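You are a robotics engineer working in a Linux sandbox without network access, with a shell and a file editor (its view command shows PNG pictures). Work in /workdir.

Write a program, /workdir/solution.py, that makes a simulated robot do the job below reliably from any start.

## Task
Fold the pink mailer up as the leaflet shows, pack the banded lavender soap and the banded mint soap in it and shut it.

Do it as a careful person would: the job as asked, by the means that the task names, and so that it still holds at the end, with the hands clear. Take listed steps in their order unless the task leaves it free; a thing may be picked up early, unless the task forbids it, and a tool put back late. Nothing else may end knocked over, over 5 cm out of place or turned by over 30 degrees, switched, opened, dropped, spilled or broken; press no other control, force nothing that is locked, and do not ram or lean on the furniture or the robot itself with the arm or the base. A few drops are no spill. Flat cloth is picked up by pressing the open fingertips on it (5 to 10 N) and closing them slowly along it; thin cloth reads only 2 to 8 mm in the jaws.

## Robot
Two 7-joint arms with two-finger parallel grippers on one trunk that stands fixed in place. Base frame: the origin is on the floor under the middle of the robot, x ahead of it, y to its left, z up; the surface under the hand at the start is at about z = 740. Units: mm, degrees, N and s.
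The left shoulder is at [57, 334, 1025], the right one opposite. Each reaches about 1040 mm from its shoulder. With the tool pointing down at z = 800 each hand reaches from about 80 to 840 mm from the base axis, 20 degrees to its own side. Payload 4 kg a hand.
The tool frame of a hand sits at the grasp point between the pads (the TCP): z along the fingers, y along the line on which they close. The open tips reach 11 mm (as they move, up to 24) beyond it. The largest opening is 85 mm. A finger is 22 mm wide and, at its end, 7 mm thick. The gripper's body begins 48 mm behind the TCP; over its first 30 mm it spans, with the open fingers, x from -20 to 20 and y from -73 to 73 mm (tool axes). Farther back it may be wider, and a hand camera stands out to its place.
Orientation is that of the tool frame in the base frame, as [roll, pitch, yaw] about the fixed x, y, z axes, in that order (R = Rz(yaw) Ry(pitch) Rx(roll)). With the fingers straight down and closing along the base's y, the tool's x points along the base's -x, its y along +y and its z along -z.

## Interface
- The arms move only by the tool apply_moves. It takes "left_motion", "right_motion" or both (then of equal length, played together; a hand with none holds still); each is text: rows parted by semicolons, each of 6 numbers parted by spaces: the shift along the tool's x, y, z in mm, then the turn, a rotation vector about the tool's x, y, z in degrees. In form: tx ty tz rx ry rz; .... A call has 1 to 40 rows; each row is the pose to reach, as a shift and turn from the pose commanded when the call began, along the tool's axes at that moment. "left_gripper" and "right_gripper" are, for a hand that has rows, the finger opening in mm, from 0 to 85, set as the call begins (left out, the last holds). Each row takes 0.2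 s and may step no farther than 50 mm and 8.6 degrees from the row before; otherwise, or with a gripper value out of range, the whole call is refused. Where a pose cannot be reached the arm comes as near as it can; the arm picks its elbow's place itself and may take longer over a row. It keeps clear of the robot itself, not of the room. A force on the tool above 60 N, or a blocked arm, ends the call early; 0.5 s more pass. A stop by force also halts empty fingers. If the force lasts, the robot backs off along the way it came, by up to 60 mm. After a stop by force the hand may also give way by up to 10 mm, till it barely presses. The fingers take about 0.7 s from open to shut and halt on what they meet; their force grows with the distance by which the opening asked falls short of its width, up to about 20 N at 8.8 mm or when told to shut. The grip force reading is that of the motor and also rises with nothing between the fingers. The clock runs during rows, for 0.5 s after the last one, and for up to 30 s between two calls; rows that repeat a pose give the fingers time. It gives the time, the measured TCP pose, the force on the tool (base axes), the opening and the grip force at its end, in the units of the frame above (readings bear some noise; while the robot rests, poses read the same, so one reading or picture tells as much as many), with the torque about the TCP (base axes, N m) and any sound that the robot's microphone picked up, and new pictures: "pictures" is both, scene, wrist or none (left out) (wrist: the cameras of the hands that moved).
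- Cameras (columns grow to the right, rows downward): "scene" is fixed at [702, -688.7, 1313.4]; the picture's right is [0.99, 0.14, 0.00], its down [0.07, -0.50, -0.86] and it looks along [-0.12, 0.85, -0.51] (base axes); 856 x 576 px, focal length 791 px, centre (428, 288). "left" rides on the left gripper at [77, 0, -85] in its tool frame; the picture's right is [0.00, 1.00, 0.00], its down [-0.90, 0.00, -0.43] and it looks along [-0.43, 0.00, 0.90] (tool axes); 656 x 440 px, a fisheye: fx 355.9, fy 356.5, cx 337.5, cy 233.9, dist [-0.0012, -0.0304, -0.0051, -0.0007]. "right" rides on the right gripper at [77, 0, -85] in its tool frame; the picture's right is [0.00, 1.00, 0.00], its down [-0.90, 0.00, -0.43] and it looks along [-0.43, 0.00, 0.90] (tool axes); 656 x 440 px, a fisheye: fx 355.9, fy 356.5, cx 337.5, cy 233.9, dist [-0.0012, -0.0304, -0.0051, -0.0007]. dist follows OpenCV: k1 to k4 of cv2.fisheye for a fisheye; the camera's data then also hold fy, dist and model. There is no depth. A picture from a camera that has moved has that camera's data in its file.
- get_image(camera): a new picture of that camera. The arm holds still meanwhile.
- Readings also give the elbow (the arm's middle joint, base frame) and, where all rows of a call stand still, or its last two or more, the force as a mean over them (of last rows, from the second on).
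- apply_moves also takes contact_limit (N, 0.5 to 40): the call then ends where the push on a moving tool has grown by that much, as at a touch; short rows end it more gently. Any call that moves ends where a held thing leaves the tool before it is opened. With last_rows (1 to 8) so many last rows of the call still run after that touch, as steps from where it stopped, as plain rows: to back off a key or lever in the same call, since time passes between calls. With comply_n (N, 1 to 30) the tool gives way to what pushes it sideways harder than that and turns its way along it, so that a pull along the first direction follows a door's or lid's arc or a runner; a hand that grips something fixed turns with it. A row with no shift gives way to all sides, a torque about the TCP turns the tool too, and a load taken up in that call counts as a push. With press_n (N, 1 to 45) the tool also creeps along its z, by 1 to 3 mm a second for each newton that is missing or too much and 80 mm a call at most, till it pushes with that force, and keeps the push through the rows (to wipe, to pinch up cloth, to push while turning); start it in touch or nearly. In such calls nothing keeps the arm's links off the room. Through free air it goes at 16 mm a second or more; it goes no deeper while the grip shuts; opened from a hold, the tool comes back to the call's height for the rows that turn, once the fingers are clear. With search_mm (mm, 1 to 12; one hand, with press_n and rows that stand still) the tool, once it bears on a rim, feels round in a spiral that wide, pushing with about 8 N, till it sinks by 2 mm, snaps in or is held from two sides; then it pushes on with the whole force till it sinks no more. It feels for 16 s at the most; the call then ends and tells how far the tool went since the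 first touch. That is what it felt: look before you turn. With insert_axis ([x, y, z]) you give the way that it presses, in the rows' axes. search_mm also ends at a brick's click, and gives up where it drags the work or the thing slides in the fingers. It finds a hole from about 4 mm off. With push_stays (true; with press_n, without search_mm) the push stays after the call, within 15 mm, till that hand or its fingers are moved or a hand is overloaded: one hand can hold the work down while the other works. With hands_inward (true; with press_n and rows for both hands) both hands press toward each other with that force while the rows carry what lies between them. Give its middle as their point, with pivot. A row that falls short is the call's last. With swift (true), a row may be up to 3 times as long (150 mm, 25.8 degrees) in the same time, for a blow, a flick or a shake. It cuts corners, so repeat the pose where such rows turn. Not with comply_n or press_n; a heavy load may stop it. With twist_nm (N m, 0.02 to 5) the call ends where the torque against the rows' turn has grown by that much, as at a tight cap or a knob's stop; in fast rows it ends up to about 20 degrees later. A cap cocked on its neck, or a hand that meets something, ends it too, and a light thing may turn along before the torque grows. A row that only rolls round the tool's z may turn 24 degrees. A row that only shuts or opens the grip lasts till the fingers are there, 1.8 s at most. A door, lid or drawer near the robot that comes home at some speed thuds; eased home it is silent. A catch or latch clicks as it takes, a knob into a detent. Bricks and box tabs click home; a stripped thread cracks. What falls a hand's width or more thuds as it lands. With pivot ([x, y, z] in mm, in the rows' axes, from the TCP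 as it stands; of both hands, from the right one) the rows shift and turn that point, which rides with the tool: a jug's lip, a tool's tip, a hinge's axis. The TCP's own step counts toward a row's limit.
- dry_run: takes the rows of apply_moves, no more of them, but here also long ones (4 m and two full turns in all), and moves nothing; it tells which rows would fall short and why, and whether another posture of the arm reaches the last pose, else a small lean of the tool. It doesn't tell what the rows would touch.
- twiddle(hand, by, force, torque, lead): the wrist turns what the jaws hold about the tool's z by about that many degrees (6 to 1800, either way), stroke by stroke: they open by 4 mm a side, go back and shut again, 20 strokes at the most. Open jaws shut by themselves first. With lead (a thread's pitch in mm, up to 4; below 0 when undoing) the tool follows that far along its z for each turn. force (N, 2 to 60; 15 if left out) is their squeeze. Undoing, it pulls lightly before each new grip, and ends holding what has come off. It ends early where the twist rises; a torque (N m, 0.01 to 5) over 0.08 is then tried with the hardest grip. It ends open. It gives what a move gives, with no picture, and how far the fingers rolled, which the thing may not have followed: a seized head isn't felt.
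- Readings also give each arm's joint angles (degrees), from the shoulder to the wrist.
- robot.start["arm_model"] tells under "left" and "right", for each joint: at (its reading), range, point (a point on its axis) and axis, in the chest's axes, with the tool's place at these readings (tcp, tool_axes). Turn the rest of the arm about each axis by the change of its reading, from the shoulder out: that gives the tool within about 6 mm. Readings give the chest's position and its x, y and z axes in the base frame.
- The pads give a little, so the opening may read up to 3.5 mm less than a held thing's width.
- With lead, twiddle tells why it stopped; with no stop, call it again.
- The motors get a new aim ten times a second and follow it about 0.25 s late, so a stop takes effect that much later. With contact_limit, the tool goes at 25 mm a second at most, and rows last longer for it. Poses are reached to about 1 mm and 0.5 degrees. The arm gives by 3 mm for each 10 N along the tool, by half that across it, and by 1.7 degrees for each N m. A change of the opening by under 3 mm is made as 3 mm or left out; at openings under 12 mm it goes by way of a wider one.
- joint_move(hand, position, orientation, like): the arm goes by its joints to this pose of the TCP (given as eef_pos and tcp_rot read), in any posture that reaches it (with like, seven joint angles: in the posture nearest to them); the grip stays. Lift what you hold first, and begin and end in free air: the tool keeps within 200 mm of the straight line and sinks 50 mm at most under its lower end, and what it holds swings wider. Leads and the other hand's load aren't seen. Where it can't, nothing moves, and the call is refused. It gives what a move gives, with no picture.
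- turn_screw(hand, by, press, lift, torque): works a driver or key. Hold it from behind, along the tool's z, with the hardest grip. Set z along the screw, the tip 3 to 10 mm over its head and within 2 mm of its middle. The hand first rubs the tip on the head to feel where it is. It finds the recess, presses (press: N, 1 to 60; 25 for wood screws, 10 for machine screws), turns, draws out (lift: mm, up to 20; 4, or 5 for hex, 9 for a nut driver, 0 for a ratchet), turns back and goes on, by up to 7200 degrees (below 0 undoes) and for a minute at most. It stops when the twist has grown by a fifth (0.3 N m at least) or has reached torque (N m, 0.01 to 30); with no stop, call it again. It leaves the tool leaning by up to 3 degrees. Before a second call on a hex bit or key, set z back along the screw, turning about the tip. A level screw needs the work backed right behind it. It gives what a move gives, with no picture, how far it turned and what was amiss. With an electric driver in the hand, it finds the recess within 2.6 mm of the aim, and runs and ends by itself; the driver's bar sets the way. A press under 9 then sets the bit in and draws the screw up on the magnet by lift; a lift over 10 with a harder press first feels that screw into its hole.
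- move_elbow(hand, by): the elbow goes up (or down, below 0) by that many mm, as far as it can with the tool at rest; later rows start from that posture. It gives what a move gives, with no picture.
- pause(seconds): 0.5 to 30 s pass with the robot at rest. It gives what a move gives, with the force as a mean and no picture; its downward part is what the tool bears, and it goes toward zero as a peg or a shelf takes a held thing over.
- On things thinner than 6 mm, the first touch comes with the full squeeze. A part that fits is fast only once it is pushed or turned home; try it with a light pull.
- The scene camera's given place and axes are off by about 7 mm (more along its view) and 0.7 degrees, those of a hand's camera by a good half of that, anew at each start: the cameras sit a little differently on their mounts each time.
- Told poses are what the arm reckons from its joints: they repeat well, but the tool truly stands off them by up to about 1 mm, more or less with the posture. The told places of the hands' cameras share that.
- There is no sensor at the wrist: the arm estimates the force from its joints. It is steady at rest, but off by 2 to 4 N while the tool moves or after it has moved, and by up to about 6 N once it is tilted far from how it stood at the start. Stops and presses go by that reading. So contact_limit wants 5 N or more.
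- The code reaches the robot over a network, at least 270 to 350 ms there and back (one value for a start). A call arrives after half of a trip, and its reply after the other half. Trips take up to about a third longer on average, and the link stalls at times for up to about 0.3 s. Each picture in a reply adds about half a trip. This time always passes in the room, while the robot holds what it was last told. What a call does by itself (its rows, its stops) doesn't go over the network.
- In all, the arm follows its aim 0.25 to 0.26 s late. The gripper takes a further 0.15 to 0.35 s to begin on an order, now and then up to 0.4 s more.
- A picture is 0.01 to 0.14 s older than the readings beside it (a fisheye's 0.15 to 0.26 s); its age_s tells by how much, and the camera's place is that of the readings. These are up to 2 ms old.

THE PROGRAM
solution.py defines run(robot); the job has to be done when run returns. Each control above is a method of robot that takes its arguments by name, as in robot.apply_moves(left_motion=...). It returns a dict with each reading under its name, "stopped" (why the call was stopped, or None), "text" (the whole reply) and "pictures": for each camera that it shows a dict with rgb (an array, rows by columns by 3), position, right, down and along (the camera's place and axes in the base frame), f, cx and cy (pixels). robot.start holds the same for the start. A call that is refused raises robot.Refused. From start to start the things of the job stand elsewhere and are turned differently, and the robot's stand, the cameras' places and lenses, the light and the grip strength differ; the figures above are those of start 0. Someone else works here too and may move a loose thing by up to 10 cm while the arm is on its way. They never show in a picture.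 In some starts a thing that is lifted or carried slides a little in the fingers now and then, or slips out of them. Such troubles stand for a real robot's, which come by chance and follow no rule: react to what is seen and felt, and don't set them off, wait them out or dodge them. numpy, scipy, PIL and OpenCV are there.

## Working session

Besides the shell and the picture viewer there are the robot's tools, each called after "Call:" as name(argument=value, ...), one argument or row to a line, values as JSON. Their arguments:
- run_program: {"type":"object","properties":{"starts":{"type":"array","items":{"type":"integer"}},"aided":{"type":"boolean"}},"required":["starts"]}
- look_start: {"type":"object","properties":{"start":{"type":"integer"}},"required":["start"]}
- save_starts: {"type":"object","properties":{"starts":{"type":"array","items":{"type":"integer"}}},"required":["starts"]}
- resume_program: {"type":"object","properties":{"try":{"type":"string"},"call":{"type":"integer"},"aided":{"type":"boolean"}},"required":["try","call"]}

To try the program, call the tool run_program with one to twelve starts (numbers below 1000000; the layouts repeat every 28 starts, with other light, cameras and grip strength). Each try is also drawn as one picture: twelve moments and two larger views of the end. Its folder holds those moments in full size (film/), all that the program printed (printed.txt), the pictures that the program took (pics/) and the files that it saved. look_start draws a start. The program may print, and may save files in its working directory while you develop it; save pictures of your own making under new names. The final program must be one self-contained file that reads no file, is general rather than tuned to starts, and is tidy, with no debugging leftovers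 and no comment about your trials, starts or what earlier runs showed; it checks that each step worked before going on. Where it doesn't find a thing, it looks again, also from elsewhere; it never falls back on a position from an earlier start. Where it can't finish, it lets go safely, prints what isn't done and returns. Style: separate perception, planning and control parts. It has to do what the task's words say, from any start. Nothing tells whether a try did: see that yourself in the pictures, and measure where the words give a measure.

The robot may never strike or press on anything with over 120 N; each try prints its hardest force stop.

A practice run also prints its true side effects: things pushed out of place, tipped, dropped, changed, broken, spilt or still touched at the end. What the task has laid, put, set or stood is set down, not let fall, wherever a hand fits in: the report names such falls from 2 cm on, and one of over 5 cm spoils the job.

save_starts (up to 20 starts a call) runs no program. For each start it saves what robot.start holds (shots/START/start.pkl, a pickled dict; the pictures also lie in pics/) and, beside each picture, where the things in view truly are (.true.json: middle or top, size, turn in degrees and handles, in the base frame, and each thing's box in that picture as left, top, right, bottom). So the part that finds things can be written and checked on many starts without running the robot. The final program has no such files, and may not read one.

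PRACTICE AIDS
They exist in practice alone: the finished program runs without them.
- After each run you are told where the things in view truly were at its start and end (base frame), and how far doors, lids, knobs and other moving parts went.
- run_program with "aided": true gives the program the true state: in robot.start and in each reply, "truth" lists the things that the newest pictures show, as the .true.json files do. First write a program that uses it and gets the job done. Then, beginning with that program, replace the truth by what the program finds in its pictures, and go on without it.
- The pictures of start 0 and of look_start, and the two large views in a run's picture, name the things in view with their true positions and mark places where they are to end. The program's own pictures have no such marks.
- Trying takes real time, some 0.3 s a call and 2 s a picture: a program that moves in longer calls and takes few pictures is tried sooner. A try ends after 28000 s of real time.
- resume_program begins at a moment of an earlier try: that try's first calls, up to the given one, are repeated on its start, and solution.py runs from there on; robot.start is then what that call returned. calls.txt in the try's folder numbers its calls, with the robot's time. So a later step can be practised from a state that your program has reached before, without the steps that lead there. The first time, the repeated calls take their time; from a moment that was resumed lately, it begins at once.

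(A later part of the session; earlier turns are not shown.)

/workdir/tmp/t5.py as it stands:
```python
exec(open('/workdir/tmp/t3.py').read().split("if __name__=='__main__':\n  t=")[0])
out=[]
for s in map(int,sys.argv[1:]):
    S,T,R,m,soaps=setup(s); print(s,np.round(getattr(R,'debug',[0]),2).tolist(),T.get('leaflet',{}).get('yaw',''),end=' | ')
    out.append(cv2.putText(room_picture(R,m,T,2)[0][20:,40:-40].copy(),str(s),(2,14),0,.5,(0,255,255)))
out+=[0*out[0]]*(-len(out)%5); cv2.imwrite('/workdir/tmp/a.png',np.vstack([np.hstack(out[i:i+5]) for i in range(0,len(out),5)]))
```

View /workdir/tmp/a.png

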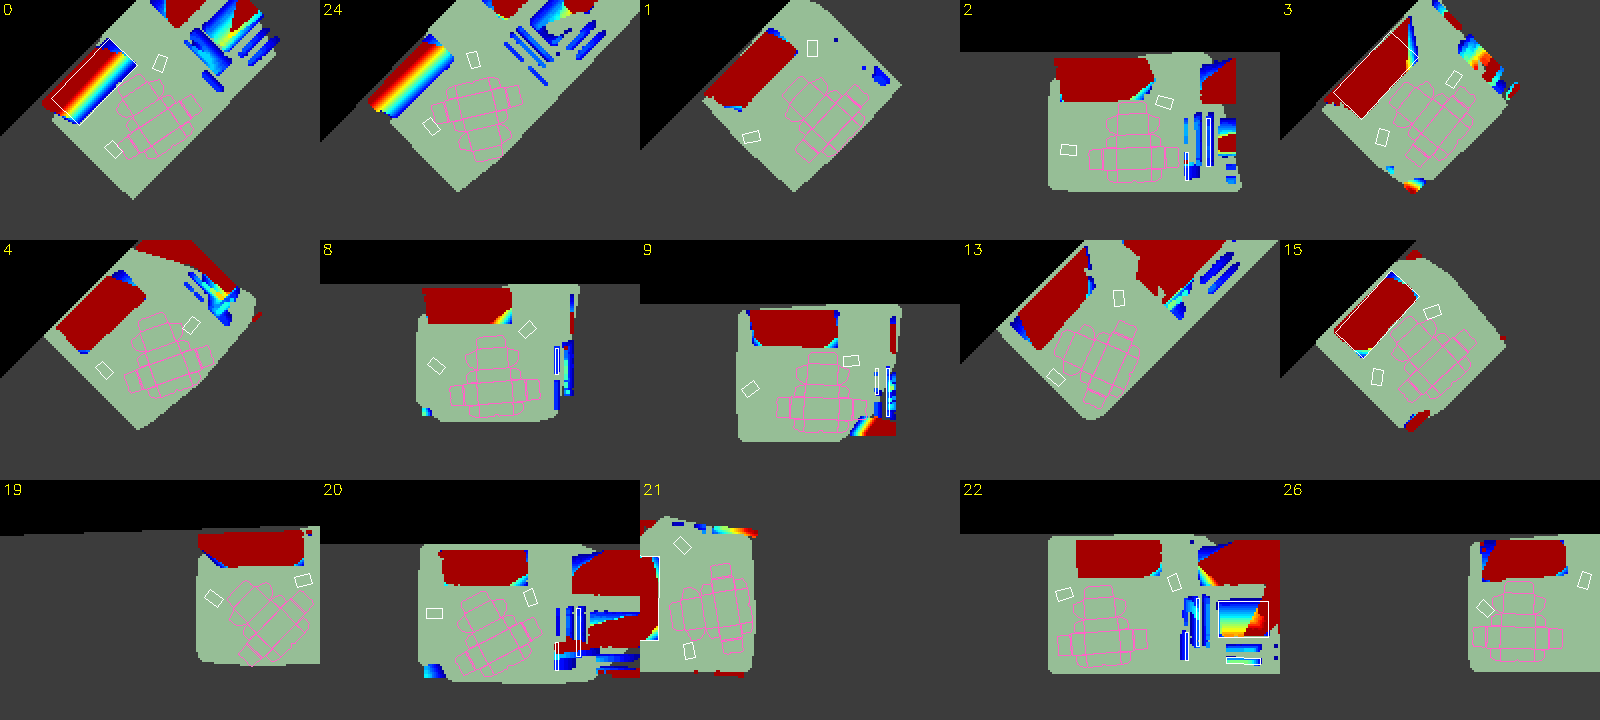

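Call:
run_program(
  starts=[21,19,26,2,9,13,27,20],
  aided=true,
)

```text
start 21: the program ran to its end; ended at 75 s after 18 calls; force stops 0; side effects: none; picture: runs/037_start21/film.png
truly, at the start (base frame, mm): pink mailer middle [558.0, 363.0, 741.0], turned 9.0 degrees; banded lavender soap middle [343.0, 551.0, 749.0], turned 10.0 degrees; pink mailer inside top [558.0, 367.0, 743.0], turned 9.0 degrees; banded mint soap middle [870.0, 585.0, 749.0], turned -133.0 degrees; pink mailer tuck flap middle [520.0, 612.0, 741.0], turned to -0.0 degrees (shut 90.0, open 0.0); pink mailer left lid wing middle [432.0, 517.0, 741.0], turned to 0.0 degrees (shut 90.0, open 0.0); pink mailer lid middle [532.0, 532.0, 741.0], turned to -0.0 degrees (shut 90.0, open 0.0); leaflet middle [609.0, 799.0, 873.0], turned -1.0 degrees; pink mailer left back ear middle [438.0, 430.0, 741.0], turned to 0.0 degrees (shut 90.0, open 0.0); pink mailer back wall middle [545.0, 448.0, 741.0], turned to -0.0 degrees (shut 90.0, open 0.0); pink mailer right lid wing middle [632.0, 548.0, 741.0], turned to 0.0 degrees (shut 90.0, open 0.0); pink mailer left front ear middle [464.0, 262.0, 741.0], turned to -0.0 degrees (shut 90.0, open 0.0); pink mailer right back ear middle [653.0, 463.0, 741.0], turned to 0.0 degrees (shut 90.0, open 0.0); pink mailer left outer wall middle [439.0, 344.0, 741.0], turned to -0.0 degrees (shut 90.0, open 0.0); pink mailer left inner wall middle [369.0, 333.0, 741.0], turned to 0.0 degrees (shut 90.0, open 0.0); pink mailer left wall top middle [403.0, 339.0, 741.0], turned to 0.0 degrees (shut 90.0, open 0.0)
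truly, at the end (base frame, mm): pink mailer middle [558.0, 363.0, 741.0], turned 9.0 degrees; banded lavender soap middle [343.0, 551.0, 749.0], turned 10.0 degrees; pink mailer inside top [558.0, 367.0, 743.0], turned 9.0 degrees; banded mint soap middle [870.0, 585.0, 749.0], turned -133.0 degrees
truly, parts that move: pink mailer tuck flap turns from 90 (shut) to 0 (open) degrees: -0 at the start, -0 to -0 on the way, -0 at the end; pink mailer left lid wing turns from 90 (shut) to 0 (open) degrees: 0 at the start, 0 to 0 on the way, 0 at the end; pink mailer lid turns from 90 (shut) to 0 (open) degrees: -0 at the start, -0 to -0 on the way, -0 at the end; pink mailer left back ear turns from 90 (shut) to 0 (open) degrees: 0 at the start, 0 to 0 on the way, 0 at the end; pink mailer back wall turns from 90 (shut) to 0 (open) degrees: -0 at the start, -0 to -0 on the way, -0 at the end; pink mailer right lid wing turns from 90 (shut) to 0 (open) degrees: 0 at the start, 0 to 0 on the way, 0 at the end; pink mailer left front ear turns from 90 (shut) to 0 (open) degrees: -0 at the start, -0 to -0 on the way, -0 at the end; pink mailer right back ear turns from 90 (shut) to 0 (open) degrees: 0 at the start, 0 to 0 on the way, 0 at the end
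[ 1.8  1.5 -0.5] 1542 3 20/1/0.0/0.0 17/1/0.0/0.0 20/1/0.0/0.0 20/1/0.0/0.0 21/1/0.0/0.0 20/1/0.0/0.0 19/1/0.0/0.0 21/1/0.0/0.0 21/1/0.0/0.0 t 74 real 57 2

start 19: the program ran to its end; ended at 65 s after 18 calls; force stops 0; side effects: none; picture: runs/037_start19/film.png
truly, at the start (base frame, mm): pink mailer middle [455.0, -587.0, 741.0], turned -44.0 degrees; banded lavender soap middle [605.0, -272.0, 749.0], turned 54.0 degrees; pink mailer inside top [457.0, -584.0, 743.0], turned -44.0 degrees; banded mint soap middle [695.0, -720.0, 749.0], turned 105.0 degrees; pink mailer back wall middle [515.0, -524.0, 741.0], turned to -0.0 degrees (shut 90.0, open 0.0); pink mailer front wall middle [395.0, -648.0, 741.0], turned to 0.0 degrees (shut 90.0, open 0.0); pink mailer right outer wall middle [542.0, -671.0, 741.0], turned to -0.0 degrees (shut 90.0, open 0.0); pink mailer right back ear middle [592.0, -601.0, 741.0], turned to 0.0 degrees (shut 90.0, open 0.0); pink mailer left outer wall middle [368.0, -502.0, 741.0], turned to -0.0 degrees (shut 90.0, open 0.0); pink mailer right front ear middle [474.0, -723.0, 741.0], turned to -0.0 degrees (shut 90.0, open 0.0); pink mailer left back ear middle [436.0, -450.0, 741.0], turned to 0.0 degrees (shut 90.0, open 0.0); pink mailer right wall top middle [567.0, -696.0, 741.0], turned to 0.0 degrees (shut 90.0, open 0.0); pink mailer left front ear middle [317.0, -572.0, 741.0], turned to -0.0 degrees (shut 90.0, open 0.0); pink mailer lid middle [574.0, -463.0, 741.0], turned to -0.0 degrees (shut 90.0, open 0.0); pink mailer left wall top middle [342.0, -477.0, 741.0], turned to 0.0 degrees (shut 90.0, open 0.0); pink mailer right inner wall middle [593.0, -720.0, 741.0], turned to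 0.0 degrees (shut 90.0, open 0.0)
truly, at the end (base frame, mm): pink mailer middle [455.0, -587.0, 741.0], turned -44.0 degrees; banded lavender soap middle [605.0, -272.0, 749.0], turned 54.0 degrees; pink mailer inside top [457.0, -584.0, 743.0], turned -44.0 degrees; banded mint soap middle [695.0, -720.0, 749.0], turned 105.0 degrees
truly, parts that move: pink mailer back wall turns from 90 (shut) to 0 (open) degrees: -0 at the start, -0 to -0 on the way, -0 at the end; pink mailer front wall turns from 90 (shut) to 0 (open) degrees: 0 at the start, 0 to 0 on the way, 0 at the end; pink mailer right outer wall turns from 90 (shut) to 0 (open) degrees: -0 at the start, -0 to -0 on the way, -0 at the end; pink mailer right back ear turns from 90 (shut) to 0 (open) degrees: 0 at the start, 0 to 0 on the way, 0 at the end; pink mailer left outer wall turns from 90 (shut) to 0 (open) degrees: -0 at the start, -0 to -0 on the way, -0 at the end; pink mailer right front ear turns from 90 (shut) to 0 (open) degrees: -0 at the start, -0 to -0 on the way, -0 at the end; pink mailer left back ear turns from 90 (shut) to 0 (open) degrees: 0 at the start, 0 to 0 on the way, 0 at the end; pink mailer right wall top turns from 90 (shut) to 0 (open) degrees: 0 at the start, 0 to 0 on the way, 0 at the end
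[ 0.7 -0.5 -0.2] 1561 3 20/1/0.0/0.0 21/1/0.0/0.0 20/1/0.0/0.0 21/1/0.0/0.0 21/1/0.0/0.0 19/1/0.0/0.0 20/1/0.0/0.0 20/1/0.0/0.0 21/1/0.0/0.0 t 64 real 57 2

start 26: the program ran to its end; ended at 63 s after 18 calls; force stops 0; side effects: none; picture: runs/037_start26/film.png
truly, at the start (base frame, mm): pink mailer middle [405.0, -385.0, 741.0], turned -91.0 degrees; banded lavender soap middle [553.0, -229.0, 749.0], turned 46.0 degrees; pink mailer inside top [409.0, -385.0, 743.0], turned -91.0 degrees; banded mint soap middle [695.0, -726.0, 749.0], turned 162.0 degrees; pink mailer right inner wall middle [400.0, -577.0, 741.0], turned to 0.0 degrees (shut 90.0, open 0.0); pink mailer right wall top middle [401.0, -542.0, 741.0], turned to 0.0 degrees (shut 90.0, open 0.0); pink mailer left inner wall middle [409.0, -193.0, 741.0], turned to 0.0 degrees (shut 90.0, open 0.0); pink mailer right outer wall middle [402.0, -506.0, 741.0], turned to -0.0 degrees (shut 90.0, open 0.0); pink mailer right back ear middle [487.0, -496.0, 741.0], turned to 0.0 degrees (shut 90.0, open 0.0); pink mailer left wall top middle [408.0, -228.0, 741.0], turned to 0.0 degrees (shut 90.0, open 0.0); pink mailer right front ear middle [317.0, -492.0, 741.0], turned to -0.0 degrees (shut 90.0, open 0.0); pink mailer right lid wing middle [574.0, -490.0, 741.0], turned to 0.0 degrees (shut 90.0, open 0.0); pink mailer left outer wall middle [408.0, -264.0, 741.0], turned to -0.0 degrees (shut 90.0, open 0.0); pink mailer left front ear middle [322.0, -274.0, 741.0], turned to -0.0 degrees (shut 90.0, open 0.0); short mould wall middle [365.0, -837.0, 761.0], turned -180.0 degrees; short mould wall middle [540.0, -837.0, 761.0], turned -180.0 degrees
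truly, at the end (base frame, mm): pink mailer middle [405.0, -385.0, 741.0], turned -91.0 degrees; banded lavender soap middle [553.0, -229.0, 749.0], turned 46.0 degrees; pink mailer inside top [409.0, -385.0, 743.0], turned -91.0 degrees; banded mint soap middle [695.0, -726.0, 749.0], turned 162.0 degrees; short mould wall middle [365.0, -837.0, 761.0], turned -180.0 degrees; pink mailer right front ear middle [317.0, -492.0, 741.0], turned to -0.0 degrees (shut 90.0, open 0.0)
truly, parts that move: pink mailer right inner wall turns from 90 (shut) to 0 (open) degrees: 0 at the start, 0 to 0 on the way, 0 at the end; pink mailer right wall top turns from 90 (shut) to 0 (open) degrees: 0 at the start, 0 to 0 on the way, 0 at the end; pink mailer left inner wall turns from 90 (shut) to 0 (open) degrees: 0 at the start, 0 to 0 on the way, 0 at the end; pink mailer right outer wall turns from 90 (shut) to 0 (open) degrees: -0 at the start, -0 to -0 on the way, -0 at the end; pink mailer right back ear turns from 90 (shut) to 0 (open) degrees: 0 at the start, 0 to 0 on the way, 0 at the end; pink mailer left wall top turns from 90 (shut) to 0 (open) degrees: 0 at the start, 0 to 0 on the way, 0 at the end; pink mailer right front ear turns from 90 (shut) to 0 (open) degrees: -0 at the start, -0 to -0 on the way, -0 at the end; pink mailer right lid wing turns from 90 (shut) to 0 (open) degrees: 0 at the start, 0 to 0 on the way, 0 at the end
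[-1.3 -2.2 -0.1] 1450 17 20/1/0.0/0.0 22/1/0.0/0.0 19/1/0.0/0.0 21/1/0.0/0.0 21/1/0.0/0.0 19/1/0.0/0.0 20/1/0.0/0.0 21/1/0.0/0.0 21/1/0.0/0.0 t 62 real 63 2

start 2: the program ran to its end; ended at 65 s after 18 calls; force stops 0; side effects: none; picture: runs/037_start2/film.png
truly, at the start (base frame, mm): pink mailer middle [403.0, -70.0, 741.0], turned -88.0 degrees; banded lavender soap middle [446.0, 253.0, 749.0], turned 87.0 degrees; pink mailer inside top [407.0, -70.0, 743.0], turned -88.0 degrees; banded mint soap middle [686.0, -225.0, 749.0], turned 72.0 degrees; short mould wall middle [540.0, -337.0, 761.0], turned 180.0 degrees; long mould wall middle [485.0, -393.0, 761.0], turned 180.0 degrees; long mould wall middle [485.0, -445.0, 761.0], turned 180.0 degrees; short mould wall middle [365.0, -337.0, 761.0], turned 180.0 degrees; pink mailer right inner wall middle [408.0, -262.0, 741.0], turned to 0.0 degrees (shut 90.0, open 0.0); pink mailer right wall top middle [407.0, -227.0, 741.0], turned to 0.0 degrees (shut 90.0, open 0.0); pink mailer right back ear middle [491.0, -177.0, 741.0], turned to 0.0 degrees (shut 90.0, open 0.0); pink mailer right lid wing middle [577.0, -166.0, 741.0], turned to 0.0 degrees (shut 90.0, open 0.0); pink mailer right outer wall middle [406.0, -191.0, 741.0], turned to -0.0 degrees (shut 90.0, open 0.0); pink mailer left inner wall middle [398.0, 122.0, 741.0], turned to 0.0 degrees (shut 90.0, open 0.0); pink mailer left wall top middle [399.0, 87.0, 741.0], turned to 0.0 degrees (shut 90.0, open 0.0); pink mailer left outer wall middle [400.0, 51.0, 741.0], turned to -0.0 degrees (shut 90.0, open 0.0)
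truly, at the end (base frame, mm): pink mailer middle [403.0, -70.0, 741.0], turned -88.0 degrees; banded lavender soap middle [446.0, 253.0, 749.0], turned 87.0 degrees; pink mailer inside top [407.0, -70.0, 743.0], turned -88.0 degrees; banded mint soap middle [686.0, -225.0, 749.0], turned 72.0 degrees; long mould wall middle [485.0, -445.0, 761.0], turned 180.0 degrees; long mould wall middle [485.0, -393.0, 761.0], turned 180.0 degrees; short mould wall middle [365.0, -337.0, 761.0], turned 180.0 degrees; clamp bar middle [357.0, -620.0, 747.0], turned -89.0 degrees; mould base middle [500.0, -620.0, 783.0], turned -90.0 degrees; short mould wall middle [540.0, -337.0, 761.0], turned 180.0 degrees; clamp bar middle [292.0, -620.0, 747.0], turned -91.0 degrees; pink mailer right inner wall middle [408.0, -262.0, 741.0], turned to 0.0 degrees (shut 90.0, open 0.0)
truly, parts that move: pink mailer right inner wall turns from 90 (shut) to 0 (open) degrees: 0 at the start, 0 to 0 on the way, 0 at the end; pink mailer right wall top turns from 90 (shut) to 0 (open) degrees: 0 at the start, 0 to 0 on the way, 0 at the end; pink mailer right back ear turns from 90 (shut) to 0 (open) degrees: 0 at the start, 0 to 0 on the way, 0 at the end; pink mailer right lid wing turns from 90 (shut) to 0 (open) degrees: 0 at the start, 0 to 0 on the way, 0 at the end; pink mailer right outer wall turns from 90 (shut) to 0 (open) degrees: -0 at the start, -0 to -0 on the way, -0 at the end; pink mailer left inner wall turns from 90 (shut) to 0 (open) degrees: 0 at the start, 0 to 0 on the way, 0 at the end; pink mailer left wall top turns from 90 (shut) to 0 (open) degrees: 0 at the start, 0 to 0 on the way, 0 at the end; pink mailer left outer wall turns from 90 (shut) to 0 (open) degrees: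 -0 at the start, -0 to -0 on the way, -0 at the end
[ 0.1 -1.  -0.5] 1474 5 19/1/0.0/0.0 22/1/0.0/0.0 17/1/0.0/0.0 21/1/0.0/0.0 20/1/0.0/0.0 20/1/0.0/0.0 20/1/0.0/0.0 21/1/0.0/0.0 20/1/0.0/0.0 t 64 real 60 2

start 9: the program ran to its end; ended at 66 s after 18 calls; force stops 0; side effects: none; picture: runs/037_start9/film.png
truly, at the start (base frame, mm): pink mailer middle [356.0, -108.0, 741.0], turned -92.0 degrees; banded lavender soap middle [453.0, 244.0, 749.0], turned -52.0 degrees; pink mailer inside top [360.0, -108.0, 743.0], turned -92.0 degrees; banded mint soap middle [593.0, -259.0, 749.0], turned 95.0 degrees; pink mailer right back ear middle [438.0, -220.0, 741.0], turned to 0.0 degrees (shut 90.0, open 0.0); short mould wall middle [490.0, -387.0, 761.0], turned 180.0 degrees; pink mailer right lid wing middle [525.0, -214.0, 741.0], turned to 0.0 degrees (shut 90.0, open 0.0); pink mailer right wall top middle [352.0, -265.0, 741.0], turned to 0.0 degrees (shut 90.0, open 0.0); pink mailer left inner wall middle [362.0, 84.0, 741.0], turned to 0.0 degrees (shut 90.0, open 0.0); pink mailer right outer wall middle [353.0, -229.0, 741.0], turned to -0.0 degrees (shut 90.0, open 0.0); pink mailer right inner wall middle [350.0, -300.0, 741.0], turned to 0.0 degrees (shut 90.0, open 0.0); pink mailer left lid wing middle [531.0, -13.0, 741.0], turned to 0.0 degrees (shut 90.0, open 0.0); pink mailer left back ear middle [445.0, -2.0, 741.0], turned to 0.0 degrees (shut 90.0, open 0.0); long mould wall middle [435.0, -443.0, 761.0], turned 180.0 degrees; pink mailer left wall top middle [361.0, 48.0, 741.0], turned to 0.0 degrees (shut 90.0, open 0.0); pink mailer back wall middle [443.0, -111.0, 741.0], turned to -0.0 degrees (shut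 90.0, open 0.0)
truly, at the end (base frame, mm): pink mailer middle [356.0, -108.0, 741.0], turned -92.0 degrees; banded lavender soap middle [453.0, 244.0, 749.0], turned -52.0 degrees; pink mailer inside top [360.0, -108.0, 743.0], turned -92.0 degrees; banded mint soap middle [593.0, -259.0, 749.0], turned 95.0 degrees; long mould wall middle [435.0, -495.0, 761.0], turned 180.0 degrees; long mould wall middle [435.0, -443.0, 761.0], turned 180.0 degrees; short mould wall middle [315.0, -387.0, 761.0], turned 180.0 degrees; short mould wall middle [490.0, -387.0, 761.0], turned 180.0 degrees; mould base middle [450.0, -670.0, 783.0], turned -90.0 degrees; pink mailer right inner wall middle [350.0, -300.0, 741.0], turned to 0.0 degrees (shut 90.0, open 0.0); clamp bar middle [307.0, -670.0, 747.0], turned -89.0 degrees; pink mailer right wall top middle [352.0, -265.0, 741.0], turned to 0.0 degrees (shut 90.0, open 0.0)
truly, parts that move: pink mailer right back ear turns from 90 (shut) to 0 (open) degrees: 0 at the start, 0 to 0 on the way, 0 at the end; pink mailer right lid wing turns from 90 (shut) to 0 (open) degrees: 0 at the start, 0 to 0 on the way, 0 at the end; pink mailer right wall top turns from 90 (shut) to 0 (open) degrees: 0 at the start, 0 to 0 on the way, 0 at the end; pink mailer left inner wall turns from 90 (shut) to 0 (open) degrees: 0 at the start, 0 to 0 on the way, 0 at the end; pink mailer right outer wall turns from 90 (shut) to 0 (open) degrees: -0 at the start, -0 to -0 on the way, -0 at the end; pink mailer right inner wall turns from 90 (shut) to 0 (open) degrees: 0 at the start, 0 to 0 on the way, 0 at the end; pink mailer left lid wing turns from 90 (shut) to 0 (open) degrees: 0 at the start, 0 to 0 on the way, 0 at the end; pink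 mailer left back ear turns from 90 (shut) to 0 (open) degrees: 0 at the start, 0 to 0 on the way, 0 at the end
[-0.2 -1.1  0.1] 1397 3 20/1/0.0/0.0 22/1/0.0/0.0 18/1/0.0/0.0 21/1/0.0/0.0 20/1/0.0/0.0 20/1/0.0/0.0 20/1/0.0/0.0 20/1/0.0/0.0 20/1/0.0/0.0 t 65 real 53 2

start 13: the program ran to its end; ended at 63 s after 18 calls; force stops 0; side effects: none; picture: runs/037_start13/film.png
truly, at the start (base frame, mm): pink mailer middle [579.0, 48.0, 741.0], turned -24.0 degrees; banded lavender soap middle [509.0, 318.0, 749.0], turned 48.0 degrees; pink mailer inside top [580.0, 52.0, 743.0], turned -24.0 degrees; banded mint soap middle [906.0, 4.0, 749.0], turned -177.0 degrees; pink mailer front wall middle [543.0, -30.0, 741.0], turned to 0.0 degrees (shut 90.0, open 0.0); pink mailer right front ear middle [643.0, -74.0, 741.0], turned to -0.0 degrees (shut 90.0, open 0.0); pink mailer left lid wing middle [557.0, 246.0, 741.0], turned to 0.0 degrees (shut 90.0, open 0.0); pink mailer left front ear middle [445.0, 15.0, 741.0], turned to -0.0 degrees (shut 90.0, open 0.0); pink mailer left back ear middle [515.0, 170.0, 741.0], turned to 0.0 degrees (shut 90.0, open 0.0); pink mailer right outer wall middle [689.0, -2.0, 741.0], turned to -0.0 degrees (shut 90.0, open 0.0); pink mailer lid middle [649.0, 205.0, 741.0], turned to -0.0 degrees (shut 90.0, open 0.0); pink mailer left wall top middle [436.0, 113.0, 741.0], turned to 0.0 degrees (shut 90.0, open 0.0); pink mailer tuck flap middle [682.0, 278.0, 741.0], turned to -0.0 degrees (shut 90.0, open 0.0); pink mailer left inner wall middle [404.0, 127.0, 741.0], turned to 0.0 degrees (shut 90.0, open 0.0); pink mailer right wall top middle [722.0, -16.0, 741.0], turned to 0.0 degrees (shut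 90.0, open 0.0); pink mailer left outer wall middle [468.0, 98.0, 741.0], turned to -0.0 degrees (shut 90.0, open 0.0)
truly, at the end (base frame, mm): pink mailer middle [579.0, 48.0, 741.0], turned -24.0 degrees; banded lavender soap middle [509.0, 318.0, 749.0], turned 48.0 degrees; pink mailer inside top [580.0, 52.0, 743.0], turned -24.0 degrees; banded mint soap middle [906.0, 4.0, 749.0], turned -177.0 degrees
truly, parts that move: pink mailer front wall turns from 90 (shut) to 0 (open) degrees: 0 at the start, 0 to 0 on the way, 0 at the end; pink mailer right front ear turns from 90 (shut) to 0 (open) degrees: -0 at the start, -0 to -0 on the way, -0 at the end; pink mailer left lid wing turns from 90 (shut) to 0 (open) degrees: 0 at the start, 0 to 0 on the way, 0 at the end; pink mailer left front ear turns from 90 (shut) to 0 (open) degrees: -0 at the start, -0 to -0 on the way, -0 at the end; pink mailer left back ear turns from 90 (shut) to 0 (open) degrees: 0 at the start, 0 to 0 on the way, 0 at the end; pink mailer right outer wall turns from 90 (shut) to 0 (open) degrees: -0 at the start, -0 to -0 on the way, -0 at the end; pink mailer lid turns from 90 (shut) to 0 (open) degrees: -0 at the start, -0 to -0 on the way, -0 at the end; pink mailer left wall top turns from 90 (shut) to 0 (open) degrees: 0 at the start, 0 to 0 on the way, 0 at the end
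[ 0.3 -1.4  0.1] 1576 4 20/1/0.0/0.0 22/1/0.0/0.0 20/1/0.0/0.0 21/1/0.0/0.0 20/1/0.0/0.0 20/1/0.0/0.0 19/1/0.0/0.0 21/1/0.0/0.0 21/1/0.0/0.0 t 62 real 50 2

start 27: the program ran to its end; ended at 62 s after 18 calls; force stops 0; side effects: none; picture: runs/037_start27/film.png
truly, at the start (base frame, mm): pink mailer middle [603.0, -130.0, 741.0], turned -16.0 degrees; banded lavender soap middle [530.0, 140.0, 749.0], turned -142.0 degrees; pink mailer inside top [604.0, -126.0, 743.0], turned -16.0 degrees; banded mint soap middle [895.0, -185.0, 749.0], turned -123.0 degrees; pink mailer left front ear middle [475.0, -181.0, 741.0], turned to -0.0 degrees (shut 90.0, open 0.0); pink mailer front wall middle [579.0, -213.0, 741.0], turned to 0.0 degrees (shut 90.0, open 0.0); pink mailer left outer wall middle [487.0, -96.0, 741.0], turned to -0.0 degrees (shut 90.0, open 0.0); pink mailer left wall top middle [452.0, -86.0, 741.0], turned to 0.0 degrees (shut 90.0, open 0.0); pink mailer left inner wall middle [418.0, -76.0, 741.0], turned to 0.0 degrees (shut 90.0, open 0.0); pink mailer right front ear middle [684.0, -242.0, 741.0], turned to -0.0 degrees (shut 90.0, open 0.0); pink mailer left lid wing middle [554.0, 63.0, 741.0], turned to 0.0 degrees (shut 90.0, open 0.0); pink mailer left back ear middle [522.0, -18.0, 741.0], turned to 0.0 degrees (shut 90.0, open 0.0); pink mailer right outer wall middle [719.0, -164.0, 741.0], turned to -0.0 degrees (shut 90.0, open 0.0); pink mailer back wall middle [627.0, -47.0, 741.0], turned to -0.0 degrees (shut 90.0, open 0.0); pink mailer right wall top middle [753.0, -174.0, 741.0], turned to 0.0 degrees (shut 90.0, open 0.0); pink mailer tuck flap middle [674.0, 113.0, 741.0], turned to -0.0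 degrees (shut 90.0, open 0.0)
truly, at the end (base frame, mm): pink mailer middle [603.0, -130.0, 741.0], turned -16.0 degrees; banded lavender soap middle [530.0, 140.0, 749.0], turned -142.0 degrees; pink mailer inside top [604.0, -126.0, 743.0], turned -16.0 degrees; banded mint soap middle [895.0, -185.0, 749.0], turned -123.0 degrees
truly, parts that move: pink mailer left front ear turns from 90 (shut) to 0 (open) degrees: -0 at the start, -0 to -0 on the way, -0 at the end; pink mailer front wall turns from 90 (shut) to 0 (open) degrees: 0 at the start, 0 to 0 on the way, 0 at the end; pink mailer left outer wall turns from 90 (shut) to 0 (open) degrees: -0 at the start, -0 to -0 on the way, -0 at the end; pink mailer left wall top turns from 90 (shut) to 0 (open) degrees: 0 at the start, 0 to 0 on the way, 0 at the end; pink mailer left inner wall turns from 90 (shut) to 0 (open) degrees: 0 at the start, 0 to 0 on the way, 0 at the end; pink mailer right front ear turns from 90 (shut) to 0 (open) degrees: -0 at the start, -0 to -0 on the way, -0 at the end; pink mailer left lid wing turns from 90 (shut) to 0 (open) degrees: 0 at the start, 0 to 0 on the way, 0 at the end; pink mailer left back ear turns from 90 (shut) to 0 (open) degrees: 0 at the start, 0 to 0 on the way, 0 at the end
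[ 0.8  1.9 -0.2] 1565 1 20/1/0.0/0.0 21/1/0.0/0.0 19/1/0.0/0.0 21/1/0.0/0.0 21/1/0.0/0.0 20/1/0.0/0.0 20/1/0.0/0.0 21/1/0.0/0.0 20/1/0.0/0.0 t 62 real 51 2

start 20: the program ran to its end; ended at 68 s after 18 calls; force stops 0; side effects: none; picture: runs/037_start20/film.png
truly, at the start (base frame, mm): pink mailer middle [366.0, -92.0, 741.0], turned -62.0 degrees; banded lavender soap middle [530.0, 225.0, 749.0], turned 92.0 degrees; pink mailer inside top [369.0, -90.0, 743.0], turned -62.0 degrees; banded mint soap middle [608.0, -255.0, 749.0], turned -162.0 degrees; short mould wall middle [490.0, -387.0, 761.0], turned 180.0 degrees; long mould wall middle [435.0, -443.0, 761.0], turned 180.0 degrees; pink mailer right inner wall middle [456.0, -262.0, 741.0], turned to 0.0 degrees (shut 90.0, open 0.0); long mould wall middle [435.0, -495.0, 761.0], turned 180.0 degrees; pink mailer right wall top middle [440.0, -231.0, 741.0], turned to 0.0 degrees (shut 90.0, open 0.0); pink mailer left lid wing middle [470.0, 77.0, 741.0], turned to 0.0 degrees (shut 90.0, open 0.0); pink mailer right outer wall middle [423.0, -199.0, 741.0], turned to -0.0 degrees (shut 90.0, open 0.0); pink mailer left back ear middle [390.0, 44.0, 741.0], turned to 0.0 degrees (shut 90.0, open 0.0); pink mailer right back ear middle [492.0, -148.0, 741.0], turned to 0.0 degrees (shut 90.0, open 0.0); pink mailer lid middle [517.0, -12.0, 741.0], turned to -0.0 degrees (shut 90.0, open 0.0); short mould wall middle [315.0, -387.0, 761.0], turned 180.0 degrees; pink mailer back wall middle [442.0, -51.0, 741.0], turned to -0.0 degrees (shut 90.0, open 0.0)
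truly, at the end (base frame, mm): pink mailer middle [366.0, -92.0, 741.0], turned -62.0 degrees; banded lavender soap middle [530.0, 225.0, 749.0], turned 92.0 degrees; pink mailer inside top [369.0, -90.0, 743.0], turned -62.0 degrees; banded mint soap middle [608.0, -255.0, 749.0], turned -162.0 degrees; long mould wall middle [435.0, -495.0, 761.0], turned 180.0 degrees; long mould wall middle [435.0, -443.0, 761.0], turned 180.0 degrees; short mould wall middle [315.0, -387.0, 761.0], turned 180.0 degrees; short mould wall middle [490.0, -387.0, 761.0], turned 180.0 degrees; mould base middle [450.0, -670.0, 783.0], turned -90.0 degrees; clamp bar middle [307.0, -670.0, 747.0], turned -89.0 degrees; pink mailer right inner wall middle [456.0, -262.0, 741.0], turned to 0.0 degrees (shut 90.0, open 0.0)
truly, parts that move: pink mailer right inner wall turns from 90 (shut) to 0 (open) degrees: 0 at the start, 0 to 0 on the way, 0 at the end; pink mailer right wall top turns from 90 (shut) to 0 (open) degrees: 0 at the start, 0 to 0 on the way, 0 at the end; pink mailer left lid wing turns from 90 (shut) to 0 (open) degrees: 0 at the start, 0 to 0 on the way, 0 at the end; pink mailer right outer wall turns from 90 (shut) to 0 (open) degrees: -0 at the start, -0 to -0 on the way, -0 at the end; pink mailer left back ear turns from 90 (shut) to 0 (open) degrees: 0 at the start, 0 to 0 on the way, 0 at the end; pink mailer right back ear turns from 90 (shut) to 0 (open) degrees: 0 at the start, 0 to 0 on the way, 0 at the end; pink mailer lid turns from 90 (shut) to 0 (open) degrees: -0 at the start, -0 to -0 on the way, -0 at the end; pink mailer back wall turns from 90 (shut) to 0 (open) degrees: -0 at the start, -0 to -0 on the way, -0 at the end
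[-0.8 -0.1  0.1] 1583 2 20/1/0.0/0.0 22/1/0.0/0.0 19/1/0.0/0.0 19/1/0.0/0.0 20/1/0.0/0.0 19/1/0.0/0.0 20/1/0.0/0.0 20/1/0.0/0.0 20/1/0.0/0.0 t 67 real 66 2
```

```bash
cd /workdir; python3 tmp/t5.py 21 19 26 2 9 13 27 20 0 24
```

```text
21 [0.83, 26.0, 177.21, 410.49] -1.0 | 19 [0.82, 24.0, 90.0, 410.0]  | 26 [0.77, 26.0, 94.18, 411.1] -85.0 | 2 [0.82, 28.0, 91.36, 420.12] -89.0 | 9 [0.6, 20.0, 87.27, 420.48] -92.0 | 13 [0.82, 26.0, 138.95, 411.1] -41.0 | 27 [0.77, 26.0, 137.05, 396.23] -45.0 | 20 [0.75, 18.0, 90.0, 410.0] -90.0 | 0 [0.89, 24.0, 136.97, 410.37] -44.0 | 24 [0.95, 28.0, 133.88, 360.69]  | 
```

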